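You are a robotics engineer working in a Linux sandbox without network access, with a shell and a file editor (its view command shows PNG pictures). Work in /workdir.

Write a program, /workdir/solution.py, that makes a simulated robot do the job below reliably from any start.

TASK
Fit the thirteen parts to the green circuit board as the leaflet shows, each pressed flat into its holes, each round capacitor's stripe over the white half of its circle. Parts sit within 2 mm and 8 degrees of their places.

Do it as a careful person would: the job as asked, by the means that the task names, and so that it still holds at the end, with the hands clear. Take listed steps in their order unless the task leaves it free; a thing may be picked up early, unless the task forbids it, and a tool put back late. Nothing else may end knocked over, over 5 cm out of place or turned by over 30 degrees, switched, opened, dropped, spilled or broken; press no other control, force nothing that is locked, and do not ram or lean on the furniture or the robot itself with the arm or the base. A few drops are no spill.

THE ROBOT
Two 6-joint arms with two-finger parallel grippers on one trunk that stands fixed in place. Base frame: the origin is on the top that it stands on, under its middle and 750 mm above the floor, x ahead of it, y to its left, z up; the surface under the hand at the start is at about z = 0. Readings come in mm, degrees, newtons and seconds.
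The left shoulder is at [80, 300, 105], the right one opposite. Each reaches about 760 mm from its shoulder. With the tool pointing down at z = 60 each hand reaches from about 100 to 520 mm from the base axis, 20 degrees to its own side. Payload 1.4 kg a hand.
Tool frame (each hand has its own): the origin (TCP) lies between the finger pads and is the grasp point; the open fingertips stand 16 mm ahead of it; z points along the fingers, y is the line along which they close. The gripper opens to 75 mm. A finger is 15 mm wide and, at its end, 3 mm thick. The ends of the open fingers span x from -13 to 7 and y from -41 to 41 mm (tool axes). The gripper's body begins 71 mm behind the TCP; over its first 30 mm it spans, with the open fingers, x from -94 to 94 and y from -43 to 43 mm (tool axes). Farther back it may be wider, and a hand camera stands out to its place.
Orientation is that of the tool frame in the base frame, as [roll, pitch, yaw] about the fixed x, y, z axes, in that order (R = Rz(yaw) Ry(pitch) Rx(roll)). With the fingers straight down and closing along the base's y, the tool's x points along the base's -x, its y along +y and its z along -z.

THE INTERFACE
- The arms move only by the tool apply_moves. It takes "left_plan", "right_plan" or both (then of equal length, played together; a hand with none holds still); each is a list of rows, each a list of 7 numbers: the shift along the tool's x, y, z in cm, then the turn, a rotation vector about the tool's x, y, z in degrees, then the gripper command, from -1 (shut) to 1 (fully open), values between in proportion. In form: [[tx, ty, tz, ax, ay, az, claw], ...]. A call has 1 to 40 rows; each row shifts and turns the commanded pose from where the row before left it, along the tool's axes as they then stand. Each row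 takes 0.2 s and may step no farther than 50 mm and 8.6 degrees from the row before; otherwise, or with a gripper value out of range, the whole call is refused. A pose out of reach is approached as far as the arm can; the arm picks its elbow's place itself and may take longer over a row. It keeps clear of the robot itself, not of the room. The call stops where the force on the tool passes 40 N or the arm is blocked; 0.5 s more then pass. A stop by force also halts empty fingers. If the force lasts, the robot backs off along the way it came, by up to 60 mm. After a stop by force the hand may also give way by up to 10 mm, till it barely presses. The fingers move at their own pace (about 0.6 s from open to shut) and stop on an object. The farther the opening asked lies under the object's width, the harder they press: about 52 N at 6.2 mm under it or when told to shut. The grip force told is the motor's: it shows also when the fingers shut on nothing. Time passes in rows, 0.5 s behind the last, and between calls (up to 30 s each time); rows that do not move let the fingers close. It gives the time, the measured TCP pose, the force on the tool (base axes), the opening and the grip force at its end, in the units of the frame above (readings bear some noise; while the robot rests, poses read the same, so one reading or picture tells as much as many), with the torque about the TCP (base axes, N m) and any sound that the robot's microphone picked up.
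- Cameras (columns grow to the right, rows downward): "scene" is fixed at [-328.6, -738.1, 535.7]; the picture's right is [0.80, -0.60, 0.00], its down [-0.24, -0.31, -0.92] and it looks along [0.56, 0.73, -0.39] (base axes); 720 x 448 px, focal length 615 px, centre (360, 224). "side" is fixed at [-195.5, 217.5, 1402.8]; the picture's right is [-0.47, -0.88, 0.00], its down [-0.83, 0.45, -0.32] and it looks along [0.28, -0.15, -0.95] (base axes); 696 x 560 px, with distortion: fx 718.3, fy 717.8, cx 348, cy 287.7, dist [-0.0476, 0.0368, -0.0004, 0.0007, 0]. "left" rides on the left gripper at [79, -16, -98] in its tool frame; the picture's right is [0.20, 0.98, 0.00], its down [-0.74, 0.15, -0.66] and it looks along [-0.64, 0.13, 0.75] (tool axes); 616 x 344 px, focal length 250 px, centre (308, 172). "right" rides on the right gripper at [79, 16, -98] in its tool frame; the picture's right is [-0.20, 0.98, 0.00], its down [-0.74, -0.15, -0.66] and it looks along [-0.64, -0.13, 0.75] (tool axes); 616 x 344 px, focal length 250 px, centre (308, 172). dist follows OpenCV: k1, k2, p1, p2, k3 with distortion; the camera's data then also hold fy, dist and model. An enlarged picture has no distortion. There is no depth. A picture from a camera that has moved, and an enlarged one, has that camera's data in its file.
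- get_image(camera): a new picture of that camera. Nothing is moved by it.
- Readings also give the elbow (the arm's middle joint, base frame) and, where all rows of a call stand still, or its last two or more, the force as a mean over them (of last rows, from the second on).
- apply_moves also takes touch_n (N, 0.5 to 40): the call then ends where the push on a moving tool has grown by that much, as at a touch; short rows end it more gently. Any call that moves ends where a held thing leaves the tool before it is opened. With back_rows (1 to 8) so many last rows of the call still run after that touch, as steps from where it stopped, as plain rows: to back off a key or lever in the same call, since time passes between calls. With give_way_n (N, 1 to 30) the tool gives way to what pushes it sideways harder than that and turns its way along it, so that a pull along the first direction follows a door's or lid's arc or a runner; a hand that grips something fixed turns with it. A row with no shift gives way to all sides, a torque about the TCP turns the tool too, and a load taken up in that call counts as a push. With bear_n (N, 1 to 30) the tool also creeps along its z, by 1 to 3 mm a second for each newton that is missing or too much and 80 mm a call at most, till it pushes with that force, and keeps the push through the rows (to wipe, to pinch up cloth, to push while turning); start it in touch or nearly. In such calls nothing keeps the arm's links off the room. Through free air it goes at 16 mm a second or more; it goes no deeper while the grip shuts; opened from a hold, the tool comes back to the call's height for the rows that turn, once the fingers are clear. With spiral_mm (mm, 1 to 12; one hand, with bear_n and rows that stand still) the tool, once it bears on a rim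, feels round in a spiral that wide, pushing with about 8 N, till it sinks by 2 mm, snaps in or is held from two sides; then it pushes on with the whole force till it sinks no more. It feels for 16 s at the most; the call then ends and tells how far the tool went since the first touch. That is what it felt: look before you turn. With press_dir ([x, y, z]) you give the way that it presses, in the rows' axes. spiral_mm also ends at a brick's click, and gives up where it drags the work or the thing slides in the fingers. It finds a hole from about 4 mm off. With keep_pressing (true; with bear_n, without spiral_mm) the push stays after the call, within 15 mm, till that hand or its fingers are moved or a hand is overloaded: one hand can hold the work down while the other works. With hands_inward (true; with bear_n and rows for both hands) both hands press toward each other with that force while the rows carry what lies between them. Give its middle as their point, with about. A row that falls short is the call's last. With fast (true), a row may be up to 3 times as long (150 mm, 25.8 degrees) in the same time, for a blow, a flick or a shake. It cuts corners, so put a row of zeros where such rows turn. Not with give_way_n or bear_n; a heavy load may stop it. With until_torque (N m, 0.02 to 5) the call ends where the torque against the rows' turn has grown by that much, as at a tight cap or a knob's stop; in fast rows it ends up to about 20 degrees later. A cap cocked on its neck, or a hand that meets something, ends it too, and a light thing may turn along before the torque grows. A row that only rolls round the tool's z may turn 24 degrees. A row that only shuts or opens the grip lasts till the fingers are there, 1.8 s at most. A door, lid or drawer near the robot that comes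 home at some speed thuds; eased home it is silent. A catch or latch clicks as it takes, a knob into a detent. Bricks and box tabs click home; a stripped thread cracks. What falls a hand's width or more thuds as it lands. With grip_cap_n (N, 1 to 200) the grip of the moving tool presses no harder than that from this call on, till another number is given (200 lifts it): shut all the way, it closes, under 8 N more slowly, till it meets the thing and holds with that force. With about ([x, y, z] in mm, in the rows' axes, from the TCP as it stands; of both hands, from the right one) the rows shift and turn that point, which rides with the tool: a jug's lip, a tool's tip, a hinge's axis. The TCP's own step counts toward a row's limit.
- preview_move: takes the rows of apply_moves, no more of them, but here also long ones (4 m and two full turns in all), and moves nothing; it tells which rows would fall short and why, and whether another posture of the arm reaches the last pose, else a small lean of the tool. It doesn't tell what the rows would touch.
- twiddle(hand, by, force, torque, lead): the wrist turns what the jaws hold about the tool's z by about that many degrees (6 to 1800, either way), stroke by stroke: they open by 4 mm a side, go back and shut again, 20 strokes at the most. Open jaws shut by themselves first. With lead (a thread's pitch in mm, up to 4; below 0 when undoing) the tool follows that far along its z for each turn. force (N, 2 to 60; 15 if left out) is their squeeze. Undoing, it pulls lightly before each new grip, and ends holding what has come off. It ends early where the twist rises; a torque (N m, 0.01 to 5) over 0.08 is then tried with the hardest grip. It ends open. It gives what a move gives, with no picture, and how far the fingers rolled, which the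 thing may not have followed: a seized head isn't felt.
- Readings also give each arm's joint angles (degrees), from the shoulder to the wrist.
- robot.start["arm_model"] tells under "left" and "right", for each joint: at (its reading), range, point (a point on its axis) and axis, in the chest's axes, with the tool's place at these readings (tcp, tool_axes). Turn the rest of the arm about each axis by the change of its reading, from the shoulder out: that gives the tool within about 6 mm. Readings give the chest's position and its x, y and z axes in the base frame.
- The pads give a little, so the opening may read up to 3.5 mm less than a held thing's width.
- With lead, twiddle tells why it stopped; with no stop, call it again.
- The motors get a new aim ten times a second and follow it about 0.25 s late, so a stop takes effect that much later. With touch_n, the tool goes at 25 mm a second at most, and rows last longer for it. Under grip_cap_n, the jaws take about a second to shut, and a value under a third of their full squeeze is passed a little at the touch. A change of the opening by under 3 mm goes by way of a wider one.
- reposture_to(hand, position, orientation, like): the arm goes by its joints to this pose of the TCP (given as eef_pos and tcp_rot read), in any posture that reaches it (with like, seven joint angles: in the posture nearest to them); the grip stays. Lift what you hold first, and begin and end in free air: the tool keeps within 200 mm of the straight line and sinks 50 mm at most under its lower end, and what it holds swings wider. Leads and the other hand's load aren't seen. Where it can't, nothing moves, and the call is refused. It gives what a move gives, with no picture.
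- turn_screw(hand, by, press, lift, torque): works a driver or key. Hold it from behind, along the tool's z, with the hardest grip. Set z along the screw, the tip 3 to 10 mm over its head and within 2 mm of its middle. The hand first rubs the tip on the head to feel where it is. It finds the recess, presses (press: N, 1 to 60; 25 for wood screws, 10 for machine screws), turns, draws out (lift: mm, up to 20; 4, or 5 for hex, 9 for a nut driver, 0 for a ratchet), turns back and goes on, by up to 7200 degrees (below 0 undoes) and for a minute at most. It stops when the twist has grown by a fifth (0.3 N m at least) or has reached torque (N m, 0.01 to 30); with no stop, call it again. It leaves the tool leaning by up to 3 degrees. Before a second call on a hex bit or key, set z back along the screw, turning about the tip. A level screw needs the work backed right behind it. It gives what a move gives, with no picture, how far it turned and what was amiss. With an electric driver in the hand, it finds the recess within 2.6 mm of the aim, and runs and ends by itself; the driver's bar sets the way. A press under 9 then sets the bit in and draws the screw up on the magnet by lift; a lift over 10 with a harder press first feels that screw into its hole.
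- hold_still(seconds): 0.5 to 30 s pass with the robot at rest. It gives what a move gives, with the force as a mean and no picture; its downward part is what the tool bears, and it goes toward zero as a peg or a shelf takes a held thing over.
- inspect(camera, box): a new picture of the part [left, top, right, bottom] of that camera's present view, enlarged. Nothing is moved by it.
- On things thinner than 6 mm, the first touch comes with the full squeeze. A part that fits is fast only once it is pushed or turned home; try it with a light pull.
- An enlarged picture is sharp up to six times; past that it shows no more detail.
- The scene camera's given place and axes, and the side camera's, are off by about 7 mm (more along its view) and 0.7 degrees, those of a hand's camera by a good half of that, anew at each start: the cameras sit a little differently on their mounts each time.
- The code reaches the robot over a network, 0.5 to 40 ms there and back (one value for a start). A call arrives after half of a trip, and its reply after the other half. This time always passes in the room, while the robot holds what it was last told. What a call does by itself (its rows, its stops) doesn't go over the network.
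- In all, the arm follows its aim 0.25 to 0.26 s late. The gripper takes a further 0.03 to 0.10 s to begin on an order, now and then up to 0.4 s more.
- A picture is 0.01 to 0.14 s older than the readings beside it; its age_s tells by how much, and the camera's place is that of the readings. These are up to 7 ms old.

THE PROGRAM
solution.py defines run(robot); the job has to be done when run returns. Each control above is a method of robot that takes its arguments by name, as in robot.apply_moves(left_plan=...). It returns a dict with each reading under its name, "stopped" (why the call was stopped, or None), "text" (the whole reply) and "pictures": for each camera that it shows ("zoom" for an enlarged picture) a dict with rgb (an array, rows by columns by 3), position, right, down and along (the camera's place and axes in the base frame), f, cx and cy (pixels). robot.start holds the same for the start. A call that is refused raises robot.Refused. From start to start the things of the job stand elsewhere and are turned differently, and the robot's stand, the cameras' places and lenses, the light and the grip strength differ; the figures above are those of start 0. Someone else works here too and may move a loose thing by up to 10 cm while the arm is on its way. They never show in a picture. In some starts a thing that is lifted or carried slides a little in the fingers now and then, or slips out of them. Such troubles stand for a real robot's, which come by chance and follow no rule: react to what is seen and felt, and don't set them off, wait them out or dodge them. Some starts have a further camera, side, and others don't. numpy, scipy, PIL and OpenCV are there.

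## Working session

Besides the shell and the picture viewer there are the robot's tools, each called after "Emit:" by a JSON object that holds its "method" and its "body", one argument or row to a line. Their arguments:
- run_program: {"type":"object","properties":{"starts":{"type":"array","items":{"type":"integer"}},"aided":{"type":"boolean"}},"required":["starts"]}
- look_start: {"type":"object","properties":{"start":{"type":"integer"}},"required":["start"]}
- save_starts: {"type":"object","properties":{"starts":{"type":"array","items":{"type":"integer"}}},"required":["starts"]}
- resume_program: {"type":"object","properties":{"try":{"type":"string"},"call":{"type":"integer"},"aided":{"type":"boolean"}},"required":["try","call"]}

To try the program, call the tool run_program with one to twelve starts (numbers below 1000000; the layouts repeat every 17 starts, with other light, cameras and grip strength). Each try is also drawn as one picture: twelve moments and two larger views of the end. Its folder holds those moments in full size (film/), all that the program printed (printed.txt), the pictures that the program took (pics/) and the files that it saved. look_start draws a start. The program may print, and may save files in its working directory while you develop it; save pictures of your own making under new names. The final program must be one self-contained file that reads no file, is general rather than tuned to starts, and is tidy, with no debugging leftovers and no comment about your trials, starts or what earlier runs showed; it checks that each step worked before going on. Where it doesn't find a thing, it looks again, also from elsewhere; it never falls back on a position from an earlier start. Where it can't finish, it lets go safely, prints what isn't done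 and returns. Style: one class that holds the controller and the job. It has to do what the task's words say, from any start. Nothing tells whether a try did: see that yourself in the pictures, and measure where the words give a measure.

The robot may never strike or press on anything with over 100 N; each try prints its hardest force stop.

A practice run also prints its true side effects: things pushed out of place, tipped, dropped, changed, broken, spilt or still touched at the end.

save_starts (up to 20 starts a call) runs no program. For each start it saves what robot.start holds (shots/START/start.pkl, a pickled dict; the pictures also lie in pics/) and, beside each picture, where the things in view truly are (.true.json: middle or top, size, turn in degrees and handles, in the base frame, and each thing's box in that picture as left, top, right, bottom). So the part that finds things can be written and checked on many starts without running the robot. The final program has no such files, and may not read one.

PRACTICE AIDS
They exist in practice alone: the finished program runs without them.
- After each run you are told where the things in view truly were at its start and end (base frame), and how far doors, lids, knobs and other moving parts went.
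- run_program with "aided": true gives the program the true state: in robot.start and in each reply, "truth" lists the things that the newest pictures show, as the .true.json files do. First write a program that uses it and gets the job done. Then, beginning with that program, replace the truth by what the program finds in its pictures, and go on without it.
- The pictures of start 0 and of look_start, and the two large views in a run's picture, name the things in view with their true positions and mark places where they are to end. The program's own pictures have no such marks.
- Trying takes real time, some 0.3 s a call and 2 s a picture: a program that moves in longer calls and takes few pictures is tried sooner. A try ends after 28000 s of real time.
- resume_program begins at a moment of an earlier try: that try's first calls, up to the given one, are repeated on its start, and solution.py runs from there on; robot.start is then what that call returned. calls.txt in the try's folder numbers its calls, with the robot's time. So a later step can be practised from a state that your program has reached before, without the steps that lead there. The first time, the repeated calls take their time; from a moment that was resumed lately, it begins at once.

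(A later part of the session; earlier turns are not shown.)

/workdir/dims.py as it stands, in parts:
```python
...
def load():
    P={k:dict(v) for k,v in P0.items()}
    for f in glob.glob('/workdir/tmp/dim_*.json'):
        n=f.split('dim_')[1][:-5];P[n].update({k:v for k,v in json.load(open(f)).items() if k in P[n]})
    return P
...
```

```bash
cd /workdir; cat src/q_handle.py
```

```text
    # ------------------------------------------------------------ watching a part

    def view_of(self, hand, part, P, margin=12.0):
        model = part.kind.model
        return self.look(hand, carry(P, [model.middle])[0], 2 * (model.radius + margin))

    def regard(self, hand, part, P, covariance, search):
        """A part's pose as a hand's camera shows it, some mm at most from where it should be."""
        view = self.screen(self.view_of(hand, part, P, 8 + search), part, fixtures=True)
        fit = follow_part(part.kind, view, P, covariance, search)
        if not convincing(fit):
            raise Missing(f"the {part.kind.name} is not where it was")
        return fit.pose

    def regard_held(self, hand, part, depth=0.2, view=None):
        """Find how a part lies in the fingers. Its distance from the camera is known to a depth already."""
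        kind = part.kind
        view = view or self.view_of(hand, part, self.tool(hand) @ part.grip)
        P = view.tool @ squared(kind, part.grip)
        ray = unit(carry(P, [kind.model.middle])[0] - view.camera[:3, 3])
        fits = []
        for loose in (1.0, 3.5):
            covariance = doubts(view.tool, np.full(3, 2.0 * loose), (1.5, 5 * loose, 1.5))
            covariance[:3, :3] += (depth ** 2 - 4) * loose ** 2 * np.outer(ray, ray)
            covariance[3:, 3:] += 50 * kind.round * np.outer(P[:3, 2], P[:3, 2])
            fits.append(follow_part(kind, view, P, covariance, 3 * loose))
            if convincing(fits[0], 0.62):
                break
        fit = best_fit(fits)
        if not convincing(fit):
            raise Trouble(f"the {kind.name} doesn't show in the {hand} hand")
        found = fit.pose @ unrolled(kind, fit.pose, P) if part.shown else fit.pose
        part.grip = inv(view.tool) @ found
        return found

    def register(self, view, hiding=(), slid=np.zeros(3)):
        """Set a close view right by the board's print, and with it its arm's pose until that travels on.

        The print may also seem to have slid by some vector.
        """
        seen, fits = screened(self.screen(view), hiding), []
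        seen.doubt = 1e-3
        guesses = [self.board] + [shift(slid) @ self.board] * bool(slid.any())
        for stages, guess in product((WIDE, FAR + WIDE), guesses):
            prior = belief(guess, doubts(guess, (2.5, 2.5, 2.5), (0.3, 0.3, 0.4)))
            fits += filter(None, [refine(self.rimmed_model, guess, [seen], stages + FINE, prior)])
            if fits and fits[-1].support > 0.6:
                break
        fit = max(fits, key=lambda fit: fit.support, default=None)
        if not fit or fit.support < 0.45 or np.linalg.eigvalsh(np.linalg.inv(fit.spread)[:2, :2])[0] < 60:
            raise Trouble("the board's print doesn't show")
        self.arm[view.hand].foot, view.tool, view.camera = self.board @ inv(fit.pose) @ np.array([view.foot, view.tool, view.camera])
        view.doubt = 0.12
        view.screens = [self.fingers(view.hand, view.tool), *view.screens[1:]]
        return fit

    def regard_site(self, hand, part, site, pushing=False):
        """See a held part and the board at once, with the other hand's camera too if that watches: the part's pose and the eye's."""
        model, foot, former = part.kind.model, self.arm[hand].foot, part.grip
        view = self.look(hand, carry(self.tool(hand) @ part.grip, [[0, 0, 4]])[0], 95)
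        P = self.regard_held(hand, part, view=self.screen(view))
        self.register(view, [(P, model.body)], (P - site.seat)[:3, 3] * (pushing, pushing, 0))
        site.crossed = False
        with suppress(Trouble):
            if site.watched:
                self.regard_across(part, view, former)
                site.crossed = True
        if pushing:
            self.arm[hand].foot = foot
        return view.tool @ part.grip, view.camera

    def regard_across(self, part, own, former):
        """Settle how a part lies in the fingers, by a registered view of its own hand's and one of the other hand's."""
        kind, P = part.kind, own.tool @ part.grip
        middle = carry(P, [kind.model.middle])[0]
        side = self.look(OTHER[own.hand], middle - 8 * UP, 105)
        self.register(side, [(P, kind.model.body)])
        views = [self.screen(own), self.screen(side)]
        ray = unit(middle - own.camera[:3, 3])
        covariance = doubts(own.tool, (0.8, 0.8, 0.8), (1.5, 4, 1.5))
        covariance[:3, :3] += 9 * np.outer(ray, ray)
        covariance[3:, 3:] += 25 * kind.round * np.outer(P[:3, 2], P[:3, 2])
        first = follow_part(kind, views[1], P, covariance, 5)
        starts = (first.pose if first else P, FINE[:1]), (own.tool @ former, FINE[:1]), (own.tool @ former, WIDE[1:])
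        maps = [cue_maps(view, middle, kind.model.radius + 8) for view in views]
        fit = best_fit(polish(kind.model, T, views, maps, stages + FINE, belief(P, covariance), np.zeros((2, 2))) for T, stages in starts)
        if not (first and convincing(fit, 0.47)):
            raise Trouble(f"the {kind.name} doesn't show from the side")
        part.grip = inv(own.tool) @ fit.pose @ unrolled(kind, fit.pose, P)

    def lookouts(self, hand, part, seat, count=70):
        """Postures from which the other hand's camera tells best how far from this hand's camera a part at its seat is."""
        other, model, T = OTHER[hand], part.kind.model, seat @ inv(part.grip)
        middle = carry(seat, [model.middle])[0]
        ray = unit(middle - (T @ self.arm[hand].mount)[:3, 3])
        self.width[other] = OPEN
        q, eyes = self.viewpoints(other, corners(25, 25, 10) + middle, 150, 620, (24, 75), 60000, 28.0)
        near = ramp(np.linalg.norm(eyes - middle, axis=1), 800, 230)
        chosen = np.argsort(-near * np.linalg.norm(np.cross(unit(eyes - middle), ray), axis=1) * self.rng.uniform(0.5, 1, len(q)))[:count]
        view = Record(balls=self.shadow(hand, self.solve(hand, T)[0]))
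        view.screens = [self.fingers(hand, T)] + [(p.pose, p.kind.model.body) for p in self.parts if p.fitted]
        lines = carry(self.board, self.print_model.edges[::4, :3])
        lines, worth = lines[np.linalg.norm(lines - middle, axis=1) < 80], []
        for eye in eyes[chosen]:
            view.camera = shift(eye)
            points, along, weight = seen_edges(model, carry(inv(seat), [eye])[0])
            points = carry(seat, points)
            telling = weight * (unit(np.cross(along @ seat[:3, :3].T, points - eye)) @ ray) ** 2 @ unscreened(view, points)
            worth.append(np.tanh(telling / 30) * np.tanh(unscreened(view, lines).sum() * unit(eye - middle)[2] / 50))
        return q[chosen], unit(eyes[chosen] - middle), near[chosen] * worth

    def post_watcher(self, hand, part, site):
        """Bring the other hand's camera to where it shows a held part over its seat, if that can be done."""
        q, outlooks, worth = self.lookouts(hand, part, site.seat)
        for _ in range(min(4, len(q))):
            k = np.argmax(worth)
            worth *= 1 - 0.7 * ramp(outlooks @ outlooks[k], 0.93, 0.99)
            with suppress(NoWay):
                self.travel(OTHER[hand], q[k])
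                site.watched = True
                self.regard_site(hand, part, site)
                if site.crossed:
                    return

    def view_pins(self, hand, part, P, earlier):
        """A view of a held part's pins by the other hand's camera: from in line with them if that can be had, and from a new side."""
        other = OTHER[hand]
        self.width[other] = OPEN
        q, eyes = self.viewpoints(other, carry(P, part.kind.tips), 150, 260, (30, 62), 24000, axes=P[:3, :3] @ TOOL_DOWN)
        outlooks = unit(carry(inv(P), eyes))
        cost = np.linalg.norm(eyes - P[:3, 3], axis=1) + np.abs(q - self.true_joints(other)).max(1)
        cost += 400 * part.kind.round * (ramp(np.abs(outlooks[:, 1]), 0.1, 0.9) + ramp(outlooks[:, 2], -0.68, -0.1))
        for view in earlier:
            cost += 120 * ramp(outlooks @ unit(carry(inv(P), [view.camera[:3, 3]])[0]), 0.96, 0.99)
        for k in np.argsort(cost)[:12:4]:
            with suppress(NoWay):
                self.travel(other, q[k])
                return self.view_of(other, part, P, 18)
        raise NoWay(f"the {other} camera can't get at the {part.kind.name}")

    def present(self, hand, part):
        """Show a held part's pins to the other hand's camera, to learn how it is turned."""
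        kind, other = part.kind, OTHER[hand]
        self.rest(other)
        T, q = self.middle_stances(hand)
        P = T @ part.grip
        away = (P[:, :3, 2] * unit((BASE_X + 60, SIDE[other] * BASE_Y, 330) - P[:, :3, 3])).sum(1)
        k = np.argmin(4 * away + np.abs(q - self.true_joints(hand)).max(1) / 100 + np.abs(P[:, 2, 3] - 150) / 150 + self.ill_fame(hand, T))
        self.goals.append((hand, T[k]))
        self.travel(hand, q[k])
        views = [self.view_of(hand, part, self.tool(hand) @ part.grip)]
        P = self.regard_held(hand, part, view=views[0])
        views.append(self.view_pins(hand, part, P, []))
        views[1].doubt = 2.5
        maps = [cue_maps(view, carry(P, [kind.model.middle])[0], kind.model.radius + 10) for view in views]
        fit = find_pose(kind, views, maps, [P])
        if fit and kind.round:
            fit = settle_roll(kind, fit, views, maps)
        if not convincing(fit):
            raise Trouble(f"the {kind.name} doesn't show to the {other} camera")
        found = fit.pose @ turn(0, 0, self.finer_roll(hand, part, fit.pose, views[1:]) if kind.round else 0)
        part.grip = part.grip @ shift(kind.centre) @ pose((inv(P) @ found)[:3, :3]) @ shift(-kind.centre)
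        part.shown = True

    def finer_roll(self, hand, part, P, views):
        """How far a round part that is held up is rolled from the pose P, by its pins in some views and as many more as it takes."""
        rolls, weights = np.array([(0.0, 0.16 if part.kind.striped else 0.04), pin_roll(part.kind, views[0], P)]).T
        with suppress(NoWay):
            while weights.sum() < 0.9 and len(views) < 4:
                views = views + [self.view_pins(hand, part, P @ turn(0, 0, np.average(rolls, weights=weights)), views)]
                rolls, weights = np.c_[(rolls, weights), pin_roll(part.kind, views[-1], P)]
        return np.average(rolls, weights=weights)

    # ------------------------------------------------------------ taking and letting go

    def lay(self, part, P):
        part.pose, part.block = P, part_block(part.kind, P)

    def holder(self, part):
        return next((hand for hand in HANDS if self.held[hand] is part), None)

    def is_between_fingers(self, hand, kind, grip):
        return abs(self.opening(hand) + 1.2 - grasp_width(kind, inv(grip))) < 3.6

    def check_hold(self, hand):
        """Note where a part has left the fingers, if it has."""
        part = self.held[hand]
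        if part and not self.is_between_fingers(hand, part.kind, part.grip):
            self.held[hand] = None
            if not self.holder(part):
                self.lay(part, self.tool(hand) @ part.grip)
                part.sure = False
            self.set_fingers(hand, self.width[hand] + 6)
            raise Trouble(f"the {part.kind.name} has left the {hand} fingers")

    def grasp(self, hand, part, P):
        """Shut the fingers on a part that is at P."""
        grip, width = squared(part.kind, inv(self.tool(hand)) @ P), self.width[hand]
        try:
            self.set_fingers(hand, 0.0)
            if not self.is_between_fingers(hand, part.kind, grip):
                raise Missing(f"the {hand} fingers missed the {part.kind.name}")
        except Trouble:
            self.set_fingers(hand, width)
            raise
        self.held[hand], self.width[hand] = part, self.opening(hand)
        part.grip, part.block, part.shown, part.strikes = grip, None, False, 0

    def let_go(self, hand, extra):
        """Stop pushing, and open the fingers by so much more than the held part's width."""
        self.relax(hand)
        self.held[hand] = None
        self.set_fingers(hand, self.width[hand] + 1.2 + extra)

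    def rise(self, hand, height):
        """Go straight up, or as much that way as the arm can."""
        T = self.tool(hand)
        inward = unit(((BASE_X, SIDE[hand] * BASE_Y, 0) - T[:3, 3]) * (1, 1, 0))
        goals = pose(None, [share * height * (UP + slant * inward) for slant in (0, 0.3, -0.3, 0.8) for share in (1, 0.7)]) @ T
        self.glide(hand, goals[np.argmax(np.minimum(self.solve(hand, goals)[1], 0))], 9.0)

    def pick(self, part, plan):
        hand, kind = plan.hand, part.kind
        self.rest(OTHER[hand])
        T = part.pose @ plan.grasp
        widths = np.minimum(plan.opening + np.array([0, 5, 10]), OPEN)
        self.width[hand] = roomiest(widths, skin_gaps(np.array([T] * 3), widths, self.blocks(part)))
        back = self.lift_for(hand, T)
        self.approach(hand, self.hover_for(hand, T, back), T)
        covariance = doubts(np.eye(4), (3, 3, 1), (2, 2, 4))
        covariance[3:, 3:] += 100 * kind.round * np.outer(part.pose[:3, 2], part.pose[:3, 2])
        P = self.regard(hand, part, part.pose, covariance, 8)
        T = P @ unrolled(kind, P, part.pose) @ plan.grasp
        self.lay(part, P)
        self.dock(hand, self.hover_for(hand, T, back), T, (2.0, 1.3, 1.2))
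        self.grasp(hand, part, P)
        part.handovers = 0
        with suppress(Stopped):
            self.rise(hand, 30)
        if not self.work_loose(hand, T):
            self.let_go(hand, 7)
            self.lay(part, P)
            self.goals = []
            raise Missing(f"the {kind.name} is stuck")
        self.regard_held(hand, part, 1.2)

    def work_loose(self, hand, T):
        """Whether a part that was grasped at T has come away. One that is stuck in the foam creeps out under a steady pull."""
        def is_free():
            self.check_hold(hand)
            return distance(self.tool(hand), T) > 12

        q = self.solve(hand, T)[0]
        for force in PULLS:
            if is_free():
                return True
            ways = [share * unit(UP - slant * T[:3, 2]) for share in (1, 0.8, 0.6, 0.4) for slant in (0, 1, 4)]
            leads = np.array([push_leads(hand, q, (0, 0, TIP / 2), force * way) for way in ways])
            safe = (distance(self.tool_at(hand, q + leads), T) < 85) & (self.clearance(hand, q + leads) > 3)
            with suppress(Stopped):
                self.strain(hand, q, leads[np.argmax(safe) if safe.any() else -1])
                for _ in range(50):
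                    if not is_free():
                        self.reply = self.call("hold_still", seconds=8)
                break
        return is_free()

    def drag(self, part, plan):
        """Shove a part along the bench; stop where it catches on something."""
        hand = plan.hand
        self.rest(OTHER[hand])
        self.width[hand] = 0.0
        hover = self.hover_for(hand, plan.start, self.lift_for(hand, plan.start))
        self.approach(hand, hover, plan.start)
        self.failures.append((hand, plan.start))
        self.dock(hand, hover, plan.start, (2.5, 2.5, 2.0))
        part.sure = False
        for T in blend(plan.start, plan.end, np.linspace(0, 1, int(distance(plan.start, plan.end) / 20) + 2)[1:]):
            self.glide(hand, T, 4.0)
            if distance(self.tool(hand), T) > 12:
                break
        self.lay(part, shift(plan.step + (self.tool(hand) - plan.end)[:3, 3] * (1, 1, 0)) @ part.pose)
        self.glide(hand, shift(4 * UP - 4 * unit(plan.step)) @ self.tool(hand))
        self.rise(hand, 40)

    def hand_over(self, giver, part, plan):
        taker, kind = OTHER[giver], part.kind
        self.rest(taker)
        grip = part.grip
        self.goals.append((giver, self.tool_at(giver, plan.joints)))
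        self.travel(giver, plan.joints)
        P = self.regard_held(giver, part)
        if distance(grip, part.grip) > 1.5 or angle_between(grip, part.grip) > 12:
            return
        widths = np.minimum(grasp_width(kind, plan.taken) + np.array([12, 18, 24]), OPEN)
        way_in = part.grip @ plan.taken @ pose(None, [(0, 0, -back) for back in (0, 10, 20)])
        room = [hand_gaps(giver, self.width[giver], taker, width, way_in) for width in widths]
        self.width[taker] = roomiest(widths, np.min(np.divide(room, [[1], [3]]), axis=(1, 2)))
        self.approach(taker, P @ plan.taken @ shift(0, 0, -48), P @ plan.taken)
        covariance = doubts(np.eye(4), (2.5, 2.5, 2.5), (1.5, 1.5, 1.5))
        seen = self.regard(taker, part, P, covariance, 9)
        self.glide(taker, seen @ unrolled(kind, seen, P) @ plan.taken @ shift(0, 0, -24))
        seen = self.regard(taker, part, P, covariance, 9)
        T = seen @ unrolled(kind, seen, P) @ plan.taken
        self.dock(taker, self.hover_for(taker, T, -28 * T[:3, 2]), T, (1.2, 1.2, 1.2))
        self.grasp(taker, part, seen)
        self.let_go(giver, 12)
        self.glide(taker, self.tool(taker) @ shift(0, 0, -45), 8.0)
        part.handovers += 1
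        self.check_hold(taker)
        self.regard_held(taker, part, 1.2)

    def put_down(self, hand, part, count=3000):
        """Lay a held part on a free spot of the bench, as near to a resting pose as the grip allows."""
        kind = part.kind
        spots = self.rng.uniform((100, -450, 0), (420, 450, 0), (count, 3))
        R = axis_rot(2, self.rng.uniform(0, 360, count)) @ TOOL_DOWN @ axis_rot(1, self.rng.uniform(-40, 40, count))
        T = pose(R, spots - R @ carry(part.grip, [kind.centre])[0])
        part_low = carry(T @ part.grip, np.r_[kind.body, kind.tips])[..., 2].min(1)
        low = np.minimum(part_low, carry(T, finger_skin(round(self.width[hand]))[:, :3])[..., 2].min(1) - 1)
        T[:, 2, 3] -= low
        P = T @ part.grip
        tilt = np.degrees(np.arccos(np.clip(P[:, 2, :3] @ kind.rests[:, 2, :3].T, -1, 1))).min(1)
        cost = self.spot_cost(part, spots) + tilt / 10 + (part_low - low) / 4 + np.abs(spots[:, 1]) / 120
        cost += self.pose_cost(hand, part, shift(0, 0, 3) @ T, np.full(count, self.width[hand] + 12))
        cost[floor_heights(self.fixtures, spots) > 0] = np.inf
        k = np.argmin(cost)
        if not np.isfinite(cost[k]):
            raise Trouble(f"no free spot for the {kind.name}")
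        self.rest(OTHER[hand])
        self.approach(hand, shift(0, 0, 35) @ T[k], T[k])
        self.glide(hand, shift(0, 0, -2) @ T[k], 6.0)
        self.let_go(hand, 12)
        self.lay(part, P[k])
        part.sure = False
        self.rise(hand, 45)

    # ------------------------------------------------------------ fitting a held part

    def landing(self, hand, part, seat, q):
        """How far the shoulder must turn from true joint angles to lower the pins to the board, the pace of that, and their miss."""
        def tips(q):
            return carry(inv(seat) @ self.tool_at(hand, q) @ part.grip, part.kind.tips)

        sink = (tips(q) - tips(q + SHOULDER))[:, 2].mean()
        way = tips(q)[:, 2].min() / sink
        return Record(way=way, sink=sink, miss=np.linalg.norm((tips(q + SHOULDER * way) - part.kind.tips)[:, :2], axis=1).max())

    def line_up(self, hand, part, site, doubt):
        """Poise the pins so that the shoulder alone can lower them into their holes.

        Joints stick and slip on small moves, so the hand comes in anew until it lands well. Gives the shoulder's way to go.
        """
        seat, askew = site.seat @ doubt, None
        for attempt in range(14):
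            q = self.solve(hand, seat @ shift(0, 0, PIN_LENGTH) @ inv(part.grip))[0]
            poised = self.tool_at(hand, q - SHOULDER * 4.5 / self.landing(hand, part, seat, q).sink)
            askew = inv(poised) @ self.hover_for(hand, poised, 9 * UP) if askew is None else askew
            self.glide(hand, poised @ askew)
            self.glide(hand, poised, 5.0, site.bias)
            tolerance = 0.45 + 0.05 * attempt
            site.bias = np.clip(site.bias + max(0.7 - 0.1 * attempt, 0.35) * self.joint_miss(hand, poised), -1.5, 1.5)
            if self.landing(hand, part, seat, self.true_joints(hand)).miss < tolerance + 0.15:
                self.regard_site(hand, part, site)
            landing = self.landing(hand, part, seat, self.true_joints(hand))
            if landing.miss < tolerance + 0.1:
                break
        return landing.way + 2.0 / landing.sink

    def press(self, hand, T, point, force):
        """Push down with a point of the tool frame, by a force once the tool is at T, or as hard as the arm gets to."""
        q = self.solve(hand, T)[0]
        with suppress(Stopped):
            self.strain(hand, q, push_leads(hand, q, point, -force * UP))

    def push_home(self, hand, part, site):
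        """Press harder and harder while the pins are seen to go in; True if the part snaps home or looks it."""
        for force in PUSHES:
            self.press(hand, site.seat @ inv(part.grip), part.grip[:3, 3], force)
            if part.fast and force > PUSHES[0]:
                break
            if not part.fast:
                P, eye = self.regard_site(hand, part, site, True)
                state = seating(part.kind, site.seat, P, eye, 0.3 if site.crossed else 3.0)
                if not (state.entered if force == PUSHES[0] else state.deep):
                    self.relax(hand)
                    if not part.fast:
                        return False
        return True

    def insert(self, hand, part):
        kind = part.kind
        slot = part.slot @ kind.symmetries[np.argmin(self.slot_costs(hand, part, inv(part.grip)[None]))]
        site = Record(seat=self.board @ slot, watched=False, crossed=False, bias=np.zeros(6))
        self.rest(OTHER[hand])
        self.approach(hand, shift(0, 0, 45) @ site.seat @ inv(part.grip), site.seat @ inv(part.grip))
        self.regard_site(hand, part, site)
        for attempt in range(8):
            self.resume(hand, after=40)
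            self.glide(hand, shift(0, 0, 16) @ site.seat @ inv(part.grip), 7.0)
            self.check_hold(hand)
            self.regard_site(hand, part, site)
            if not site.crossed and attempt % 3 == 0:
                self.post_watcher(hand, part, site)
            way = self.line_up(hand, part, site, shift(*self.rng.normal(size=2) * (0.35 if site.crossed else 0.8) * (attempt > 2), 0))
            start, part.fast = self.aimed_joints(hand), False
            way += (self.joints(hand) - start + friction_lag(hand, start)) @ SHOULDER
            self.follow(hand, start + SHOULDER * np.linspace(0, way, 5)[1:, None])
            if self.push_home(hand, part, site):
                return self.release(hand, part, slot)
            self.rise(hand, 14)
        self.rise(hand, 25)
        part.shown = False
        raise Trouble(f"the {kind.name} did not go into its holes")

    def release(self, hand, part, slot):
        """Let go of a part that sits in its holes, and get clear of it."""
        T, width = self.tool(hand), self.width[hand] + 6
        spare = skin_gaps(T[None], width, [p.block for p in self.parts if p.block])[0]
        self.lay(part, self.board @ slot)
        part.seat, part.fitted, part.sure = slot, True, False
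        self.goals = []
        self.let_go(hand, 5 + np.clip(2 * (spare - 2), 0, 6))
        level = 18 + max(carry(other.pose, other.kind.body)[:, 2].max() for other in self.parts if other.fitted)
        for _ in range(3):
            lack = level - carry(self.tool(hand), [[0, 0, TIP]])[0, 2]
            if lack > 5:
                self.rise(hand, lack)

    def tamp(self, part, count=300):
        """Press with shut fingertips on a part that sits in its place but was not heard to snap home, or to stay so."""
        tip, top = np.array([TIP_MIDDLE, 0, TIP]), carry(part.pose, [2 * part.kind.centre])[0]
        leans, yaws = (axis_rot(2, self.rng.uniform(0, 360, count)) for _ in range(2))
        T = pose(rot(leans[:, :, 0] * self.rng.uniform(0, 25, (count, 1))) @ yaws @ TOOL_DOWN, top) @ shift(-tip)
        costs = np.array([self.pose_cost(hand, part, T, np.zeros(count)) for hand in HANDS])
        if np.isfinite(costs.min()):
            which, k = np.unravel_index(np.argmin(costs), costs.shape)
            hand, poised = HANDS[which], shift(0, 0, 5) @ T[k]
            self.rest(OTHER[hand])
            self.width[hand] = 0.0
            hover = self.hover_for(hand, poised, 20 * UP)
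            self.approach(hand, hover, T[k])
            with suppress(Trouble):
                self.register(self.look(hand, top - 15 * UP, 120))
            self.dock(hand, hover, poised, (1.2, 1.2, 2.0))
            self.glide(hand, T[k], 3.0)
            self.press(hand, T[k], tip, PUSHES[1])
            self.relax(hand)
            part.fast, part.sure = True, False
            self.rise(hand, 30)
        else:
            part.fast = True

    def measure(self, part):
        """How a part stands against its place on the board, as seen from two sides; None if it doesn't show there."""
        kind, seat = part.kind, self.board @ part.seat
        middle = carry(seat, [kind.model.middle])[0]
        views = self.two_views(middle, 100)
        for view in views:
            self.register(view)
        views = [self.screen(view, part) for view in views]
        maps = [cue_maps(view, middle, kind.model.radius + 8) for view in views]
        prior, slides = belief(seat, doubts(seat, (2, 2, 3), (5, 5, 8))), np.zeros((len(views), 2))
        fit = best_fit(polish(kind.model, seat @ shift(0, 0, lift), views, maps, stages + FINE, prior, slides)
                       for lift, stages in ((0, FINE[:1]), (0, WIDE), (PIN_LENGTH, WIDE)))
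        if fit and kind.striped:
            fit = settle_roll(kind, fit, views, maps)
        if not convincing(fit):
            return None
        return inv(seat) @ fit.pose @ (np.eye(4) if kind.striped else unrolled(kind, fit.pose, seat))

    def verify(self, part):
        """Count a part as loose again unless one of two looks shows it flat and straight in its place."""
        findings = []
        for _ in range(2):
            found = self.measure(part)
            if found is not None:
                findings.append(found)
                if sits_well(found):
                    part.sure = True
                    return
        part.sure = bool(findings) or part.fast
        if findings or not part.fast:
            part.fitted = False
            self.lay(part, self.board @ part.seat @ findings[-1] if findings else part.pose)
            raise Trouble(f"the {part.kind.name} doesn't sit well")
```

```bash
cd /workdir; cat x_dev.py; cat ed.py; cat build.py; ls runs/036_start250 | head; ls runs/036_start250/pics | wc -l; cat runs/036_start250/printed.txt
```

```text
import time, pickle, traceback, os, json, copy
np.set_printoptions(precision=2,suppress=True,linewidth=220)
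TN={'black mains inlet':'inlet','yellow film capacitor':'film capacitor','blue varistor':'varistor','mains choke':'choke','large black capacitor':'large capacitor','yellow transformer':'transformer','green terminal block':'terminal','copper rod coil':'coil','small green capacitor':'small capacitor','silver heat sink':'silver heat sink','black heat sink':'black heat sink'}
OPT=json.load(open('/workdir/opt.json')) if os.path.exists('/workdir/opt.json') else {}
OPT.update(OPT.get(os.getcwd().split('start')[-1],{}))
LOG=open('log.txt','w');os.makedirs('v',exist_ok=True)
MOVES=open('moves.pkl','wb')
def say(*a): print(*a,file=LOG,flush=True)
class Skip(Exception):pass
class Counter:
    def __init__(s,robot,n=0): s._r=robot;s.n=n;s.start=robot.start;s.Refused=robot.Refused
    def __getattr__(s,name):
        f=getattr(s._r,name)
        def g(**k):
            s.n+=1;r=f(**k)
            if r.get('stopped'):say('  !! call',s.n,name,'stopped:',r['stopped'],'|',r['text'][:260].replace('\n',' ; '))
            elif name in('apply_moves','reposture_to'):
                odd=[l for l in r['text'].split('\n') if l and 'allow a turn' not in l and 'so far' not in l and not l.startswith(('time_s','left_','right_','chest'))]
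                if odd:say('  ?? call',s.n,odd)
                pass
            elif name=='preview_move' and 'every row' not in r['text']:say('  ?? preview',s.n,r['text'][:170].replace('\n',' ; '),'of',len(list(k.values())[0]))
            for key in r:
                if 'sound' in key or 'heard' in key:
                    if r[key]:say('  !! call',s.n,key,r[key])
            return r
        return g
def slim(v):
    d={k:x for k,x in vars(v).items() if k not in('tones','rgb','screens')};d['jpg']=cv2.imencode('.jpg',v.rgb[:,:,::-1],[1,96])[1];d['screens']=list(v.screens);return d
_seating=seating
def seating(kind,seat,P,eye,unsure):
    r=_seating(kind,seat,P,eye,unsure);E=inv(seat)@P
    say('     seat: off',(carry(E,kind.tips)-kind.tips).mean(0),'turn',rotvec(E),'unsure',unsure,'deep' if r.deep else 'entered' if r.entered else 'out');return r
_settle_roll=settle_roll
def settle_roll(kind,fit,views,maps):
    r=_settle_roll(kind,fit,views,maps);pickle.dump(dict(views=[slim(v) for v in views],kind=kind.name,first=fit.pose,slides=fit.slides,fit=r and r.pose),open('v/ro%04d.pkl'%views[-1].n,'wb'))
    if r:say('     roll #%d'%views[-1].n,rotvec(inv(fit.pose)@r.pose),'sup %.2f col %.2f'%(r.support,r.colour),'slides',r.slides.ravel())
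    return r
_follow_part=follow_part
def follow_part(kind,view,P,cov,search):
    f=_follow_part(kind,view,P,cov,search);d=slim(view);d.update(kind=kind.name,guess=P,cov=cov,search=search,fit=f and f.pose);pickle.dump(d,open('v/%04d.pkl'%view.n,'wb'))
    if f:
        m=[kind.model.middle];ch=np.r_[(carry(f.pose,m)-carry(P,m))[0]@view.tool[:3,:3],rotvec(f.pose@inv(P))@view.tool[:3,:3]]
        say('     #%d fit'%view.n,ch,'sup %.2f col %.2f len %.0f swell %.1f'%(f.support,f.colour,f.length,f.swell))
    else:say('     #%d no fit'%view.n)
    return f
_pin_roll=pin_roll
def pin_roll(kind,view,P):
    r=_pin_roll(kind,view,P);say('     pin roll #%d'%view.n,'eye',unit(carry(inv(P),[view.camera[:3,3]])[0]),'%.1f w %.2f'%r);pickle.dump(dict(view=slim(view),kind=kind.name,P=P),open('v/pr%04d.pkl'%view.n,'wb'));return r
class Dev(BoardFitter):
    troubles=0;t0=0
    def look(s,*a,**k):
        v=super().look(*a,**k);v.n=s.robot.n;return v
    def follow(s,h,commands):
        q0=s.aimed_joints(h)
        try:super().follow(h,commands)
        finally:
            t=s.joints(h)-s.aimed_joints(h);pickle.dump(dict(n=s.robot.n,hand=h,q0=q0,commands=np.array(commands),q=s.joints(h),other=s.joints(OTHER[h]),text=s.reply['text'],width=s.opening(h),other_width=s.opening(OTHER[h])),MOVES);MOVES.flush()
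            if np.abs(t).max()>2.5:say('  trail call',s.robot.n,h,t,'q',s.joints(h))
    def report(s,t): s.troubles+=1;say('  TROUBLE',type(t).__name__,t,'@',[f.name for f in traceback.extract_tb(t.__traceback__)][2:])
    def stamp(s,*a): say('[%d %.0fs cpu %.0f]'%(s.robot.n,s.reply['time_s'],time.process_time()),*a)
    def save(s):
        d={k:v for k,v in vars(s).items() if k not in('robot','kinds','print_model','rimmed_model','stances','parts','held','reply','last')}
        d['parts']=[{**vars(p),'kind':p.kind.name} for p in s.parts];d['held']={h:next((i for i,p in enumerate(s.parts) if p is s.held[h]),None) for h in HANDS}
        d['reply']={k:v for k,v in s.reply.items() if k!='pictures'};d['n']=s.robot.n;d['start_pictures']=s.robot.start['pictures'] if 'left' in s.robot.start.get('pictures',{}) else None
        pickle.dump(d,open('v/ck%04d.pkl'%s.robot.n,'wb'))
    def fit_step(s,name,slot):
        if name not in OPT.get('only',[name]):return False
        s.stamp('=========',name);s.troubles=0;s.t0=s.reply['time_s']
        if s.reply['time_s']>OPT.get('limit',1e9):raise SystemExit('time')
        try:r=super().fit_step(name,slot)
        except Skip:r=False
        except Exception:say(traceback.format_exc());raise SystemExit('bug')
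        s.stamp('done' if r else 'FAILED',name);return r
    def advance(s,part):
        if s.troubles>=OPT.get('troubles',99) or s.reply['time_s']-s.t0>OPT.get('step_limit',1e9):raise Skip()
        s.save();return super().advance(part)
    def plan_pick(s,part,P):
        r=super().plan_pick(part,P)
        if r:say('   plan',r.hand,'cost %.1f'%r.cost,'at',carry(P,[part.kind.centre])[0].round(),'up',P[2,:3],'tip',carry(r.grasp,[[TIP_MIDDLE,0,TIP]])[0].round(1),'lean %.0f open %.0f'%(np.degrees(np.arccos(-(P@r.grasp)[2,2])),r.opening))
        return r
    def pick(s,part,plan): s.stamp('pick');return super().pick(part,plan)
    def take(s,part):
        if OPT.get('drag') and not getattr(s,'dragged',None)==s.t0:
            s.dragged=s.t0;p=s.plan_drag(part)
            if p:return s.drag(part,p)
        return super().take(part)
    def bring(s,h,part):
        if OPT.get('put') and not getattr(s,'putted',None)==s.t0:
            s.putted=s.t0;return s.put_down(h,part)
        return super().bring(h,part)
    def drag(s,part,p):
        s.stamp('drag',p.hand,'cost %.1f'%p.cost,'from',carry(part.pose,[part.kind.centre])[0].round(),'step',p.step.round(),'touch',p.touch.round(),'lean %.0f'%np.degrees(np.arccos(-p.start[2,2])));super().drag(part,p);say('    dragged to',carry(part.pose,[part.kind.centre])[0].round())
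    def present(s,h,part):
        s.stamp('present',h);g=part.grip;super().present(h,part);say('    PRESENTED turn',rotvec(inv(g)@part.grip))
    def hand_over(s,h,part,plan): s.stamp('hand_over',h,'cost %.1f'%plan.cost,'taken tip',carry(plan.taken,[[TIP_MIDDLE,0,TIP]])[0].round(1),'z',plan.taken[:3,2]);return super().hand_over(h,part,plan)
    def insert(s,h,part): s.stamp('insert',h,'tip',carry(inv(part.grip),[[TIP_MIDDLE,0,TIP]])[0].round(1),'z',part.grip[2,:3]);return super().insert(h,part)
    def put_down(s,h,part): s.stamp('put_down',h);return super().put_down(h,part)
    def dock(s,h,hover,T,*a):
        n=s.robot.n;s.docking=T
        try:super().dock(h,hover,T,*a)
        finally:s.docking=None
    docking=None
    def glide(s,h,T,*a):
        super().glide(h,T,*a)
        if s.docking is T:say('       land',untwist(inv(T)@s.tool(h)),'room %.0f'%s.clearance(h,s.true_joints(h)),'F',s.reply[h+'_wrist_force'])
    def grasp(s,h,part,P):
        try:super().grasp(h,part,P)
        finally:say('     grasp opening %.1f of %.1f force %.0f'%(s.opening(h),grasp_width(part.kind,inv(part.grip)),s.reply[h+'_gripper_force']))
    def line_up(s,h,part,site,doubt):
        n=s.robot.n;r=super().line_up(h,part,site,doubt);l=s.landing(h,part,site.seat,s.true_joints(h));say('    line_up calls',s.robot.n-n,'miss %.2f way %.1f'%(l.miss,l.way*l.sink),'bias',site.bias);return r
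    def regard_across(s,part,own,former):
        g=part.grip;m=[part.kind.model.middle]
        try:super().regard_across(part,own,former)
        except Trouble as t:say('     across failed',t);raise
        ray=unit(carry(own.tool@g,m)[0]-own.camera[:3,3]);d=(carry(own.tool@part.grip,m)-carry(own.tool@g,m))[0]
        say('     across depth %.2f side %.2f'%(d@ray,np.linalg.norm(d-ray*(d@ray))),'turn',rotvec(inv(g)@part.grip))
    def lookouts(s,h,part,seat):
        r=super().lookouts(h,part,seat);say('    lookouts',len(r[0]),np.sort(r[2])[::-1][:3]);return r
    def press(s,h,T,point,force):
        super().press(h,T,point,force);say('    press',force,'kin',(s.tool(h)-T)[:3,3],rotvec(s.tool(h)@inv(T)),'F',s.reply[h+'_wrist_force'])
    def tamp(s,part): s.stamp('tamp',part.kind.name);return super().tamp(part)
    def work_loose(s,h,T):
        t=s.reply['time_s'];stuck=distance(s.tool(h),T)<=12
        if stuck:s.stamp('work_loose')
        r=super().work_loose(h,T)
        if stuck:say('    worked loose',r,'in %.0f s'%(s.reply['time_s']-t),'moved',(s.tool(h)-T)[:3,3],'F',s.reply[h+'_wrist_force'])
        return r
    def strain(s,h,q,lead):
        super().strain(h,q,lead)
        if s.reply[h+'_wrist_force'][2]<-10:say('     strain lead',lead,'F',s.reply[h+'_wrist_force'])
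    def release(s,h,part,slot):
        if OPT.get('tamp'):part.fast=False
        return super().release(h,part,slot)
    def register(s,view,*a):
        c=view.camera;d=slim(view)
        try:r=super().register(view,*a)
        except Trouble:
            pickle.dump(dict(view=d,args=a,board=s.board,screens=s.screen(view).screens),open('v/bo%04d.pkl'%view.n,'wb'));raise
        d=untwist(inv(s.board)@view.camera@inv(c)@s.board)
        if np.abs(d).max()>1.0 or r.support<.6:say('     #%d board'%view.n,view.hand,d,'sup %.2f len %.0f dist %.0f'%(r.support,r.length,distance(c,s.board)))
        return r
    def two_views(s,*a,**k):
        s.last=super().two_views(*a,**k);return s.last
    def examine(s,spot,kinds,*a):
        kinds=list(kinds);f=super().examine(spot,kinds,*a);vs=s.last;del s.last
        if vs:pickle.dump(dict(views=[slim(v) for v in vs],spot=spot,floor=floor_heights(s.fixtures,spot),kinds=[k.name for k in kinds],fit=f and (f.kind.name,f.pose,f.slides)),open('v/ex%04d.pkl'%s.robot.n,'wb'))
        s.stamp('examine',np.round(spot),*((f.kind.name,carry(f.pose,[f.kind.model.middle])[0].round(),'up',f.pose[2,:3],'sup %.2f col %.2f score %.0f lead %.1f'%(f.support,f.colour,f.score,f.lead)) if f else ('nothing',len(vs))));return f
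    def scan(s,*a):
        vs=super().scan(*a);pickle.dump([slim(v) for v in vs],open('v/sc%04d.pkl'%s.robot.n,'wb'));s.stamp('scanned',len(vs));return vs
    def survey(s,around=None):
        if s.parts and around is None:
            s.troubles+=1
            if s.troubles>=OPT.get('troubles',99):raise Skip()
        s.stamp('survey',around);s.save();super().survey(around);s.stamp('surveyed, lacking',[k.name for k in s.lacking()],'oddments',len(s.oddments))
    def measure(s,part):
        s.stamp('measure');r=super().measure(part);vs=s.last;del s.last
        pickle.dump(dict(views=[slim(v) for v in vs],kind=part.kind.name,seat=s.board@part.seat,fit=r),open('v/me%04d.pkl'%s.robot.n,'wb'))
        say('   MEASURED',part.kind.name,None if r is None else untwist(r));return r
def run(robot):
    if OPT.get('resume'):
        d=pickle.load(open(OPT['resume'],'rb'));R=Counter(robot,d.pop('n'));R.start={**d['reply'],'pictures':d.pop('start_pictures')};c=Dev(R);vars(c).update(d)
        c.parts=[Record(**{**p,'kind':c.kinds[p['kind']]}) for p in d['parts']];c.held={h:None if i is None else c.parts[i] for h,i in d['held'].items()}
        say('resumed',d['reply']['time_s'],robot.start.get('time_s'))
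        for name,u,v in STEPS:
            if not c.is_done(shift(u,v,0)):c.fit_step(name,shift(u,v,0));c.persist(c.empty_hands)
        return
    c=Dev(Counter(robot))
    try:c.work()
    except BaseException:say(traceback.format_exc())
    import resource;c.stamp('end','rss',resource.getrusage(resource.RUSAGE_SELF).ru_maxrss//1000)
def sub(f,a,b):
    s=open('/workdir/src/'+f).read();assert s.count(a)==1,(f,a,s.count(a));open('/workdir/src/'+f,'w').write(s.replace(a,b))
def swap(f,name,new):
    """replace a whole def (method or function) by name"""
    import re
    s=open('/workdir/src/'+f).read();m=re.search(r'^( *)def '+name+r'\(',s,re.M);assert m,(f,name);ind=m[1]
    e=re.compile(r'\n+(?='+' {0,%d}'%len(ind)+r'[^ \n])').search(s,m.end());end=e.start() if e else len(s.rstrip('\n'))
    open('/workdir/src/'+f,'w').write(s[:m.start()]+new.strip('\n')+s[end:])
import glob,sys
s=''.join(open(f).read() for f in sorted(glob.glob('/workdir/src/[a-z]_*.py')))
for f in sys.argv[1:]: s+='\n\n'+open(f).read()
open('/workdir/solution.py','w').write(s);compile(s,'solution.py','exec');print(s.count('\n'),'lines')
calls.txt
film
film.png
pics
printed.txt
solution.py
2584
1421 s: the large capacitor is not where it was
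2585 s: no hand can take the large capacitor
2685 s: no hand can take the large capacitor
3503 s: no hand can take the large capacitor
4769 s: no hand can take the large capacitor
Not fitted: large capacitor
```

```bash
cd /workdir/runs/036_start250; head -5 calls.txt; awk '{print}' calls.txt | grep -n -E "get_image" | awk -F: '{print $2}' | head -120 | cut -c1-80; ls pics | head -5
```

```text
1 0.9 s reposture_to
2 2.2 s apply_moves
3 2.2 s preview_move
4 4.8 s apply_moves
5 5.5 s reposture_to
11 13.0 s get_image
76 71.5 s get_image
142 144.3 s get_image
147 156.3 s get_image
150 158.4 s get_image
153 166.8 s get_image
156 169.8 s get_image
159 174.7 s get_image
163 177.4 s get_image
166 179.4 s get_image
169 181.2 s get_image
174 189.5 s get_image
177 191.5 s get_image
180 194.5 s get_image
183 199.8 s get_image
186 201.9 s get_image
189 207.5 s get_image
192 210.7 s get_image
196 213.2 s get_image
1094 1449.6 s get_image
1097 1451.6 s get_image
1100 1453.3 s get_image
1103 1454.9 s get_image
1106 1457.5 s get_image
1156 1524.4 s get_image
1159 1526.4 s get_image
1162 1530.6 s get_image
1165 1532.4 s get_image
1168 1540.5 s get_image
1171 1542.8 s get_image
1174 1544.8 s get_image
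1177 1546.6 s get_image
1180 1550.2 s get_image
1183 1552.2 s get_image
1187 1555.9 s get_image
1192 1563.8 s get_image
1195 1566.2 s get_image
1198 1572.8 s get_image
1201 1578.4 s get_image
1204 1580.3 s get_image
1367 1785.7 s get_image
1370 1787.6 s get_image
1373 1789.6 s get_image
1376 1791.6 s get_image
1379 1793.6 s get_image
1382 1796.0 s get_image
1385 1798.1 s get_image
1389 1809.1 s get_image
1393 1818.1 s get_image
1398 1826.0 s get_image
1401 1827.8 s get_image
1404 1830.5 s get_image
1407 1832.5 s get_image
1410 1837.7 s get_image
1413 1839.9 s get_image
1416 1843.7 s get_image
1763 2243.8 s get_image
1766 2246.5 s get_image
1769 2251.3 s get_image
1772 2253.3 s get_image
1775 2255.2 s get_image
1778 2259.4 s get_image
1782 2261.7 s get_image
1785 2264.5 s get_image
1790 2271.4 s get_image
1793 2274.1 s get_image
1796 2276.4 s get_image
1799 2278.6 s get_image
1802 2283.5 s get_image
1805 2291.3 s get_image
1808 2294.2 s get_image
1811 2300.6 s get_image
2073 2598.9 s get_image
2076 2601.3 s get_image
2079 2609.1 s get_image
2085 2621.1 s get_image
2088 2623.1 s get_image
2155 2700.2 s get_image
2158 2706.8 s get_image
2163 2716.9 s get_image
2167 2719.4 s get_image
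2170 2721.6 s get_image
2265 2822.8 s get_image
2268 2825.0 s get_image
2271 2826.8 s get_image
2275 2829.5 s get_image
2278 2832.0 s get_image
2281 2834.6 s get_image
2284 2838.9 s get_image
2287 2847.5 s get_image
2290 2849.5 s get_image
2296 2860.4 s get_image
2299 2863.4 s get_image
2302 2871.0 s get_image
2305 2873.8 s get_image
2308 2875.9 s get_image
2311 2880.8 s get_image
2314 2882.9 s get_image
2775 3429.2 s get_image
2778 3431.1 s get_image
2783 3439.1 s get_image
2786 3442.2 s get_image
2789 3448.2 s get_image
2854 3517.6 s get_image
2857 3519.4 s get_image
2862 3529.4 s get_image
2867 3541.2 s get_image
2870 3546.8 s get_image
3000 3682.3 s get_image
3003 3684.5 s get_image
3006 3687.5 s get_image
3009 3690.2 s get_image
3012 3692.7 s get_image
3015 3699.3 s get_image
3018 3702.5 s get_image
3024 3713.2 s get_image
3027 3717.1 s get_image
3030 3719.3 s get_image
3033 3721.5 s get_image
3036 3723.3 s get_image
000_left.json
000_left.png
000_right.json
000_right.png
000_scene.json
```

```bash
cd /workdir/runs/036_start250; ls pics | grep -v json | awk -F_ '{print $2}' | sort | uniq -c; ls pics | sed -n '2000,2010p'; cat pics/$(ls pics | grep zoom.json | head -1); grep -n -E "get_image|inspect" calls.txt | awk -F: '{print $2}' | awk '{n++; if ($1>=1080 && $1<=1160 || $1>=2040 && $1<=2160) print n, $0}' | head -120
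```

```text
     85 left.png
     94 right.png
      1 scene.png
      1 side.png
   1111 zoom.png
4103_zoom.png
4106_zoom.json
4106_zoom.png
4109_zoom.json
4109_zoom.png
410_zoom.json
410_zoom.png
4112_zoom.json
4112_zoom.png
4115_zoom.json
4115_zoom.png
{"position": [228.3, 155.8, 353.2], "right": [-0.9794, -0.1716, -0.1068], "down": [-0.1777, 0.9828, 0.0502], "along": [0.0964, 0.0681, -0.993], "f": 570.6, "cx": 277.5, "cy": 392.6, "age_s": 0.118}288 1080 1421.2 s inspect
289 1086 1434.6 s inspect
290 1089 1438.6 s inspect
291 1094 1449.6 s get_image
292 1097 1451.6 s get_image
293 1100 1453.3 s get_image
294 1103 1454.9 s get_image
295 1106 1457.5 s get_image
296 1111 1466.0 s inspect
297 1114 1469.0 s inspect
298 1118 1473.0 s inspect
299 1121 1476.0 s inspect
300 1127 1484.3 s inspect
301 1130 1486.9 s inspect
302 1135 1494.7 s inspect
303 1138 1497.7 s inspect
304 1141 1503.5 s inspect
305 1144 1506.5 s inspect
306 1147 1510.8 s inspect
307 1150 1514.0 s inspect
308 1156 1524.4 s get_image
309 1159 1526.4 s get_image
564 2040 2563.8 s inspect
565 2043 2566.8 s inspect
566 2046 2570.1 s inspect
567 2049 2573.3 s inspect
568 2053 2578.3 s inspect
569 2056 2580.7 s inspect
570 2059 2582.9 s inspect
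571 2062 2584.9 s inspect
572 2065 2587.3 s inspect
573 2068 2589.7 s inspect
574 2073 2598.9 s get_image
575 2076 2601.3 s get_image
576 2079 2609.1 s get_image
577 2085 2621.1 s get_image
578 2088 2623.1 s get_image
579 2091 2627.4 s inspect
580 2094 2629.6 s inspect
581 2098 2634.4 s inspect
582 2101 2636.2 s inspect
583 2104 2641.0 s inspect
584 2107 2643.6 s inspect
585 2110 2646.1 s inspect
586 2113 2649.1 s inspect
587 2116 2651.6 s inspect
588 2119 2656.6 s inspect
589 2122 2660.1 s inspect
590 2125 2664.3 s inspect
591 2129 2671.8 s inspect
592 2132 2673.9 s inspect
593 2135 2676.2 s inspect
594 2138 2679.6 s inspect
595 2141 2682.2 s inspect
596 2144 2685.4 s inspect
597 2147 2688.3 s inspect
598 2150 2690.9 s inspect
599 2155 2700.2 s get_image
600 2158 2706.8 s get_image
```

```bash
cd /workdir; cat > t_rays.py <<'E'
import json,sys,numpy as np,glob,cv2,os
d=sys.argv[1];lo,hi=int(sys.argv[2]),int(sys.argv[3]);ims=[]
for n in range(lo,hi+1):
    for f in glob.glob(f'{d}/pics/{n:03d}_*.json'):
        j=json.load(open(f));im=cv2.imread(f[:-4]+'png');h,w=im.shape[:2]
        r=np.array(j['along'])+np.array(j['right'])*(w/2-j['cx'])/j['f']+np.array(j['down'])*(h/2-j['cy'])/j['f'];p=np.array(j['position']);x=p+r*(10-p[2])/r[2]
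        if len(sys.argv)>4:
            im=cv2.resize(im,(400,224));cv2.putText(im,'%d (%d,%d)'%(n,x[0],x[1]),(4,16),0,.5,(0,0,255),1);ims.append(im)
        else:print(n,os.path.basename(f),x.round(),p.round())
if ims:
    while len(ims)%4:ims.append(0*ims[0])
    cv2.imwrite(sys.argv[4],np.vstack([np.hstack(ims[i:i+4]) for i in range(0,len(ims),4)]))
E
python3 t_rays.py runs/036_start250 1080 1150 /tmp/a.png; python3 t_rays.py runs/036_start250 2056 2150 | tail -32
```

```text
2056 2056_zoom.json [359. 351.  10.] [319. 330. 228.]
2059 2059_zoom.json [360. 365.  10.] [328. 212. 159.]
2064 2064_zoom.json [ 356. -289.   10.] [ 260. -309.  229.]
2067 2067_zoom.json [ 356. -303.   10.] [ 371. -214.  181.]
2072 2072_zoom.json [372. 326.  10.] [278. 306. 206.]
2075 2075_zoom.json [369. 323.  10.] [360. 159. 163.]
2083 2083_zoom.json [ 338. -510.   10.] [ 302. -436.  218.]
2086 2086_zoom.json [ 341. -507.   10.] [ 383. -572.  206.]
2091 2091_zoom.json [362. 617.  10.] [355. 550. 201.]
2094 2094_zoom.json [368. 616.  10.] [307. 707. 224.]
2097 2097_zoom.json [338. 615.  10.] [329. 682. 219.]
2100 2100_zoom.json [334. 618.  10.] [354. 502. 211.]
2105 2105_zoom.json [ 315. -454.   10.] [ 267. -421.  210.]
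2108 2108_zoom.json [ 323. -458.   10.] [ 401. -324.  181.]
2113 2113_zoom.json [177. 201.  10.] [164. 215. 233.]
2116 2116_zoom.json [171. 211.  10.] [250.  88. 163.]
2119 2119_zoom.json [175. 285.  10.] [196. 174. 166.]
2122 2122_zoom.json [176. 275.  10.] [295. 317. 215.]
2126 2126_zoom.json [271.  39.  10.] [310. 128. 239.]
2129 2129_zoom.json [272.  70.  10.] [260. -34. 228.]
2132 2132_zoom.json [267.  20.  10.] [324. -25. 213.]
2135 2135_zoom.json [285.   8.  10.] [197.  72. 228.]
2138 2138_zoom.json [285.   5.  10.] [258.  13. 230.]
2141 2141_zoom.json [275.  29.  10.] [ 303. -108.  178.]
2146 2146_left.json [382. 140.  10.] [244. 166. 376.]
2149 2149_left.json [399.  -2.  10.] [360.   4. 330.]
```

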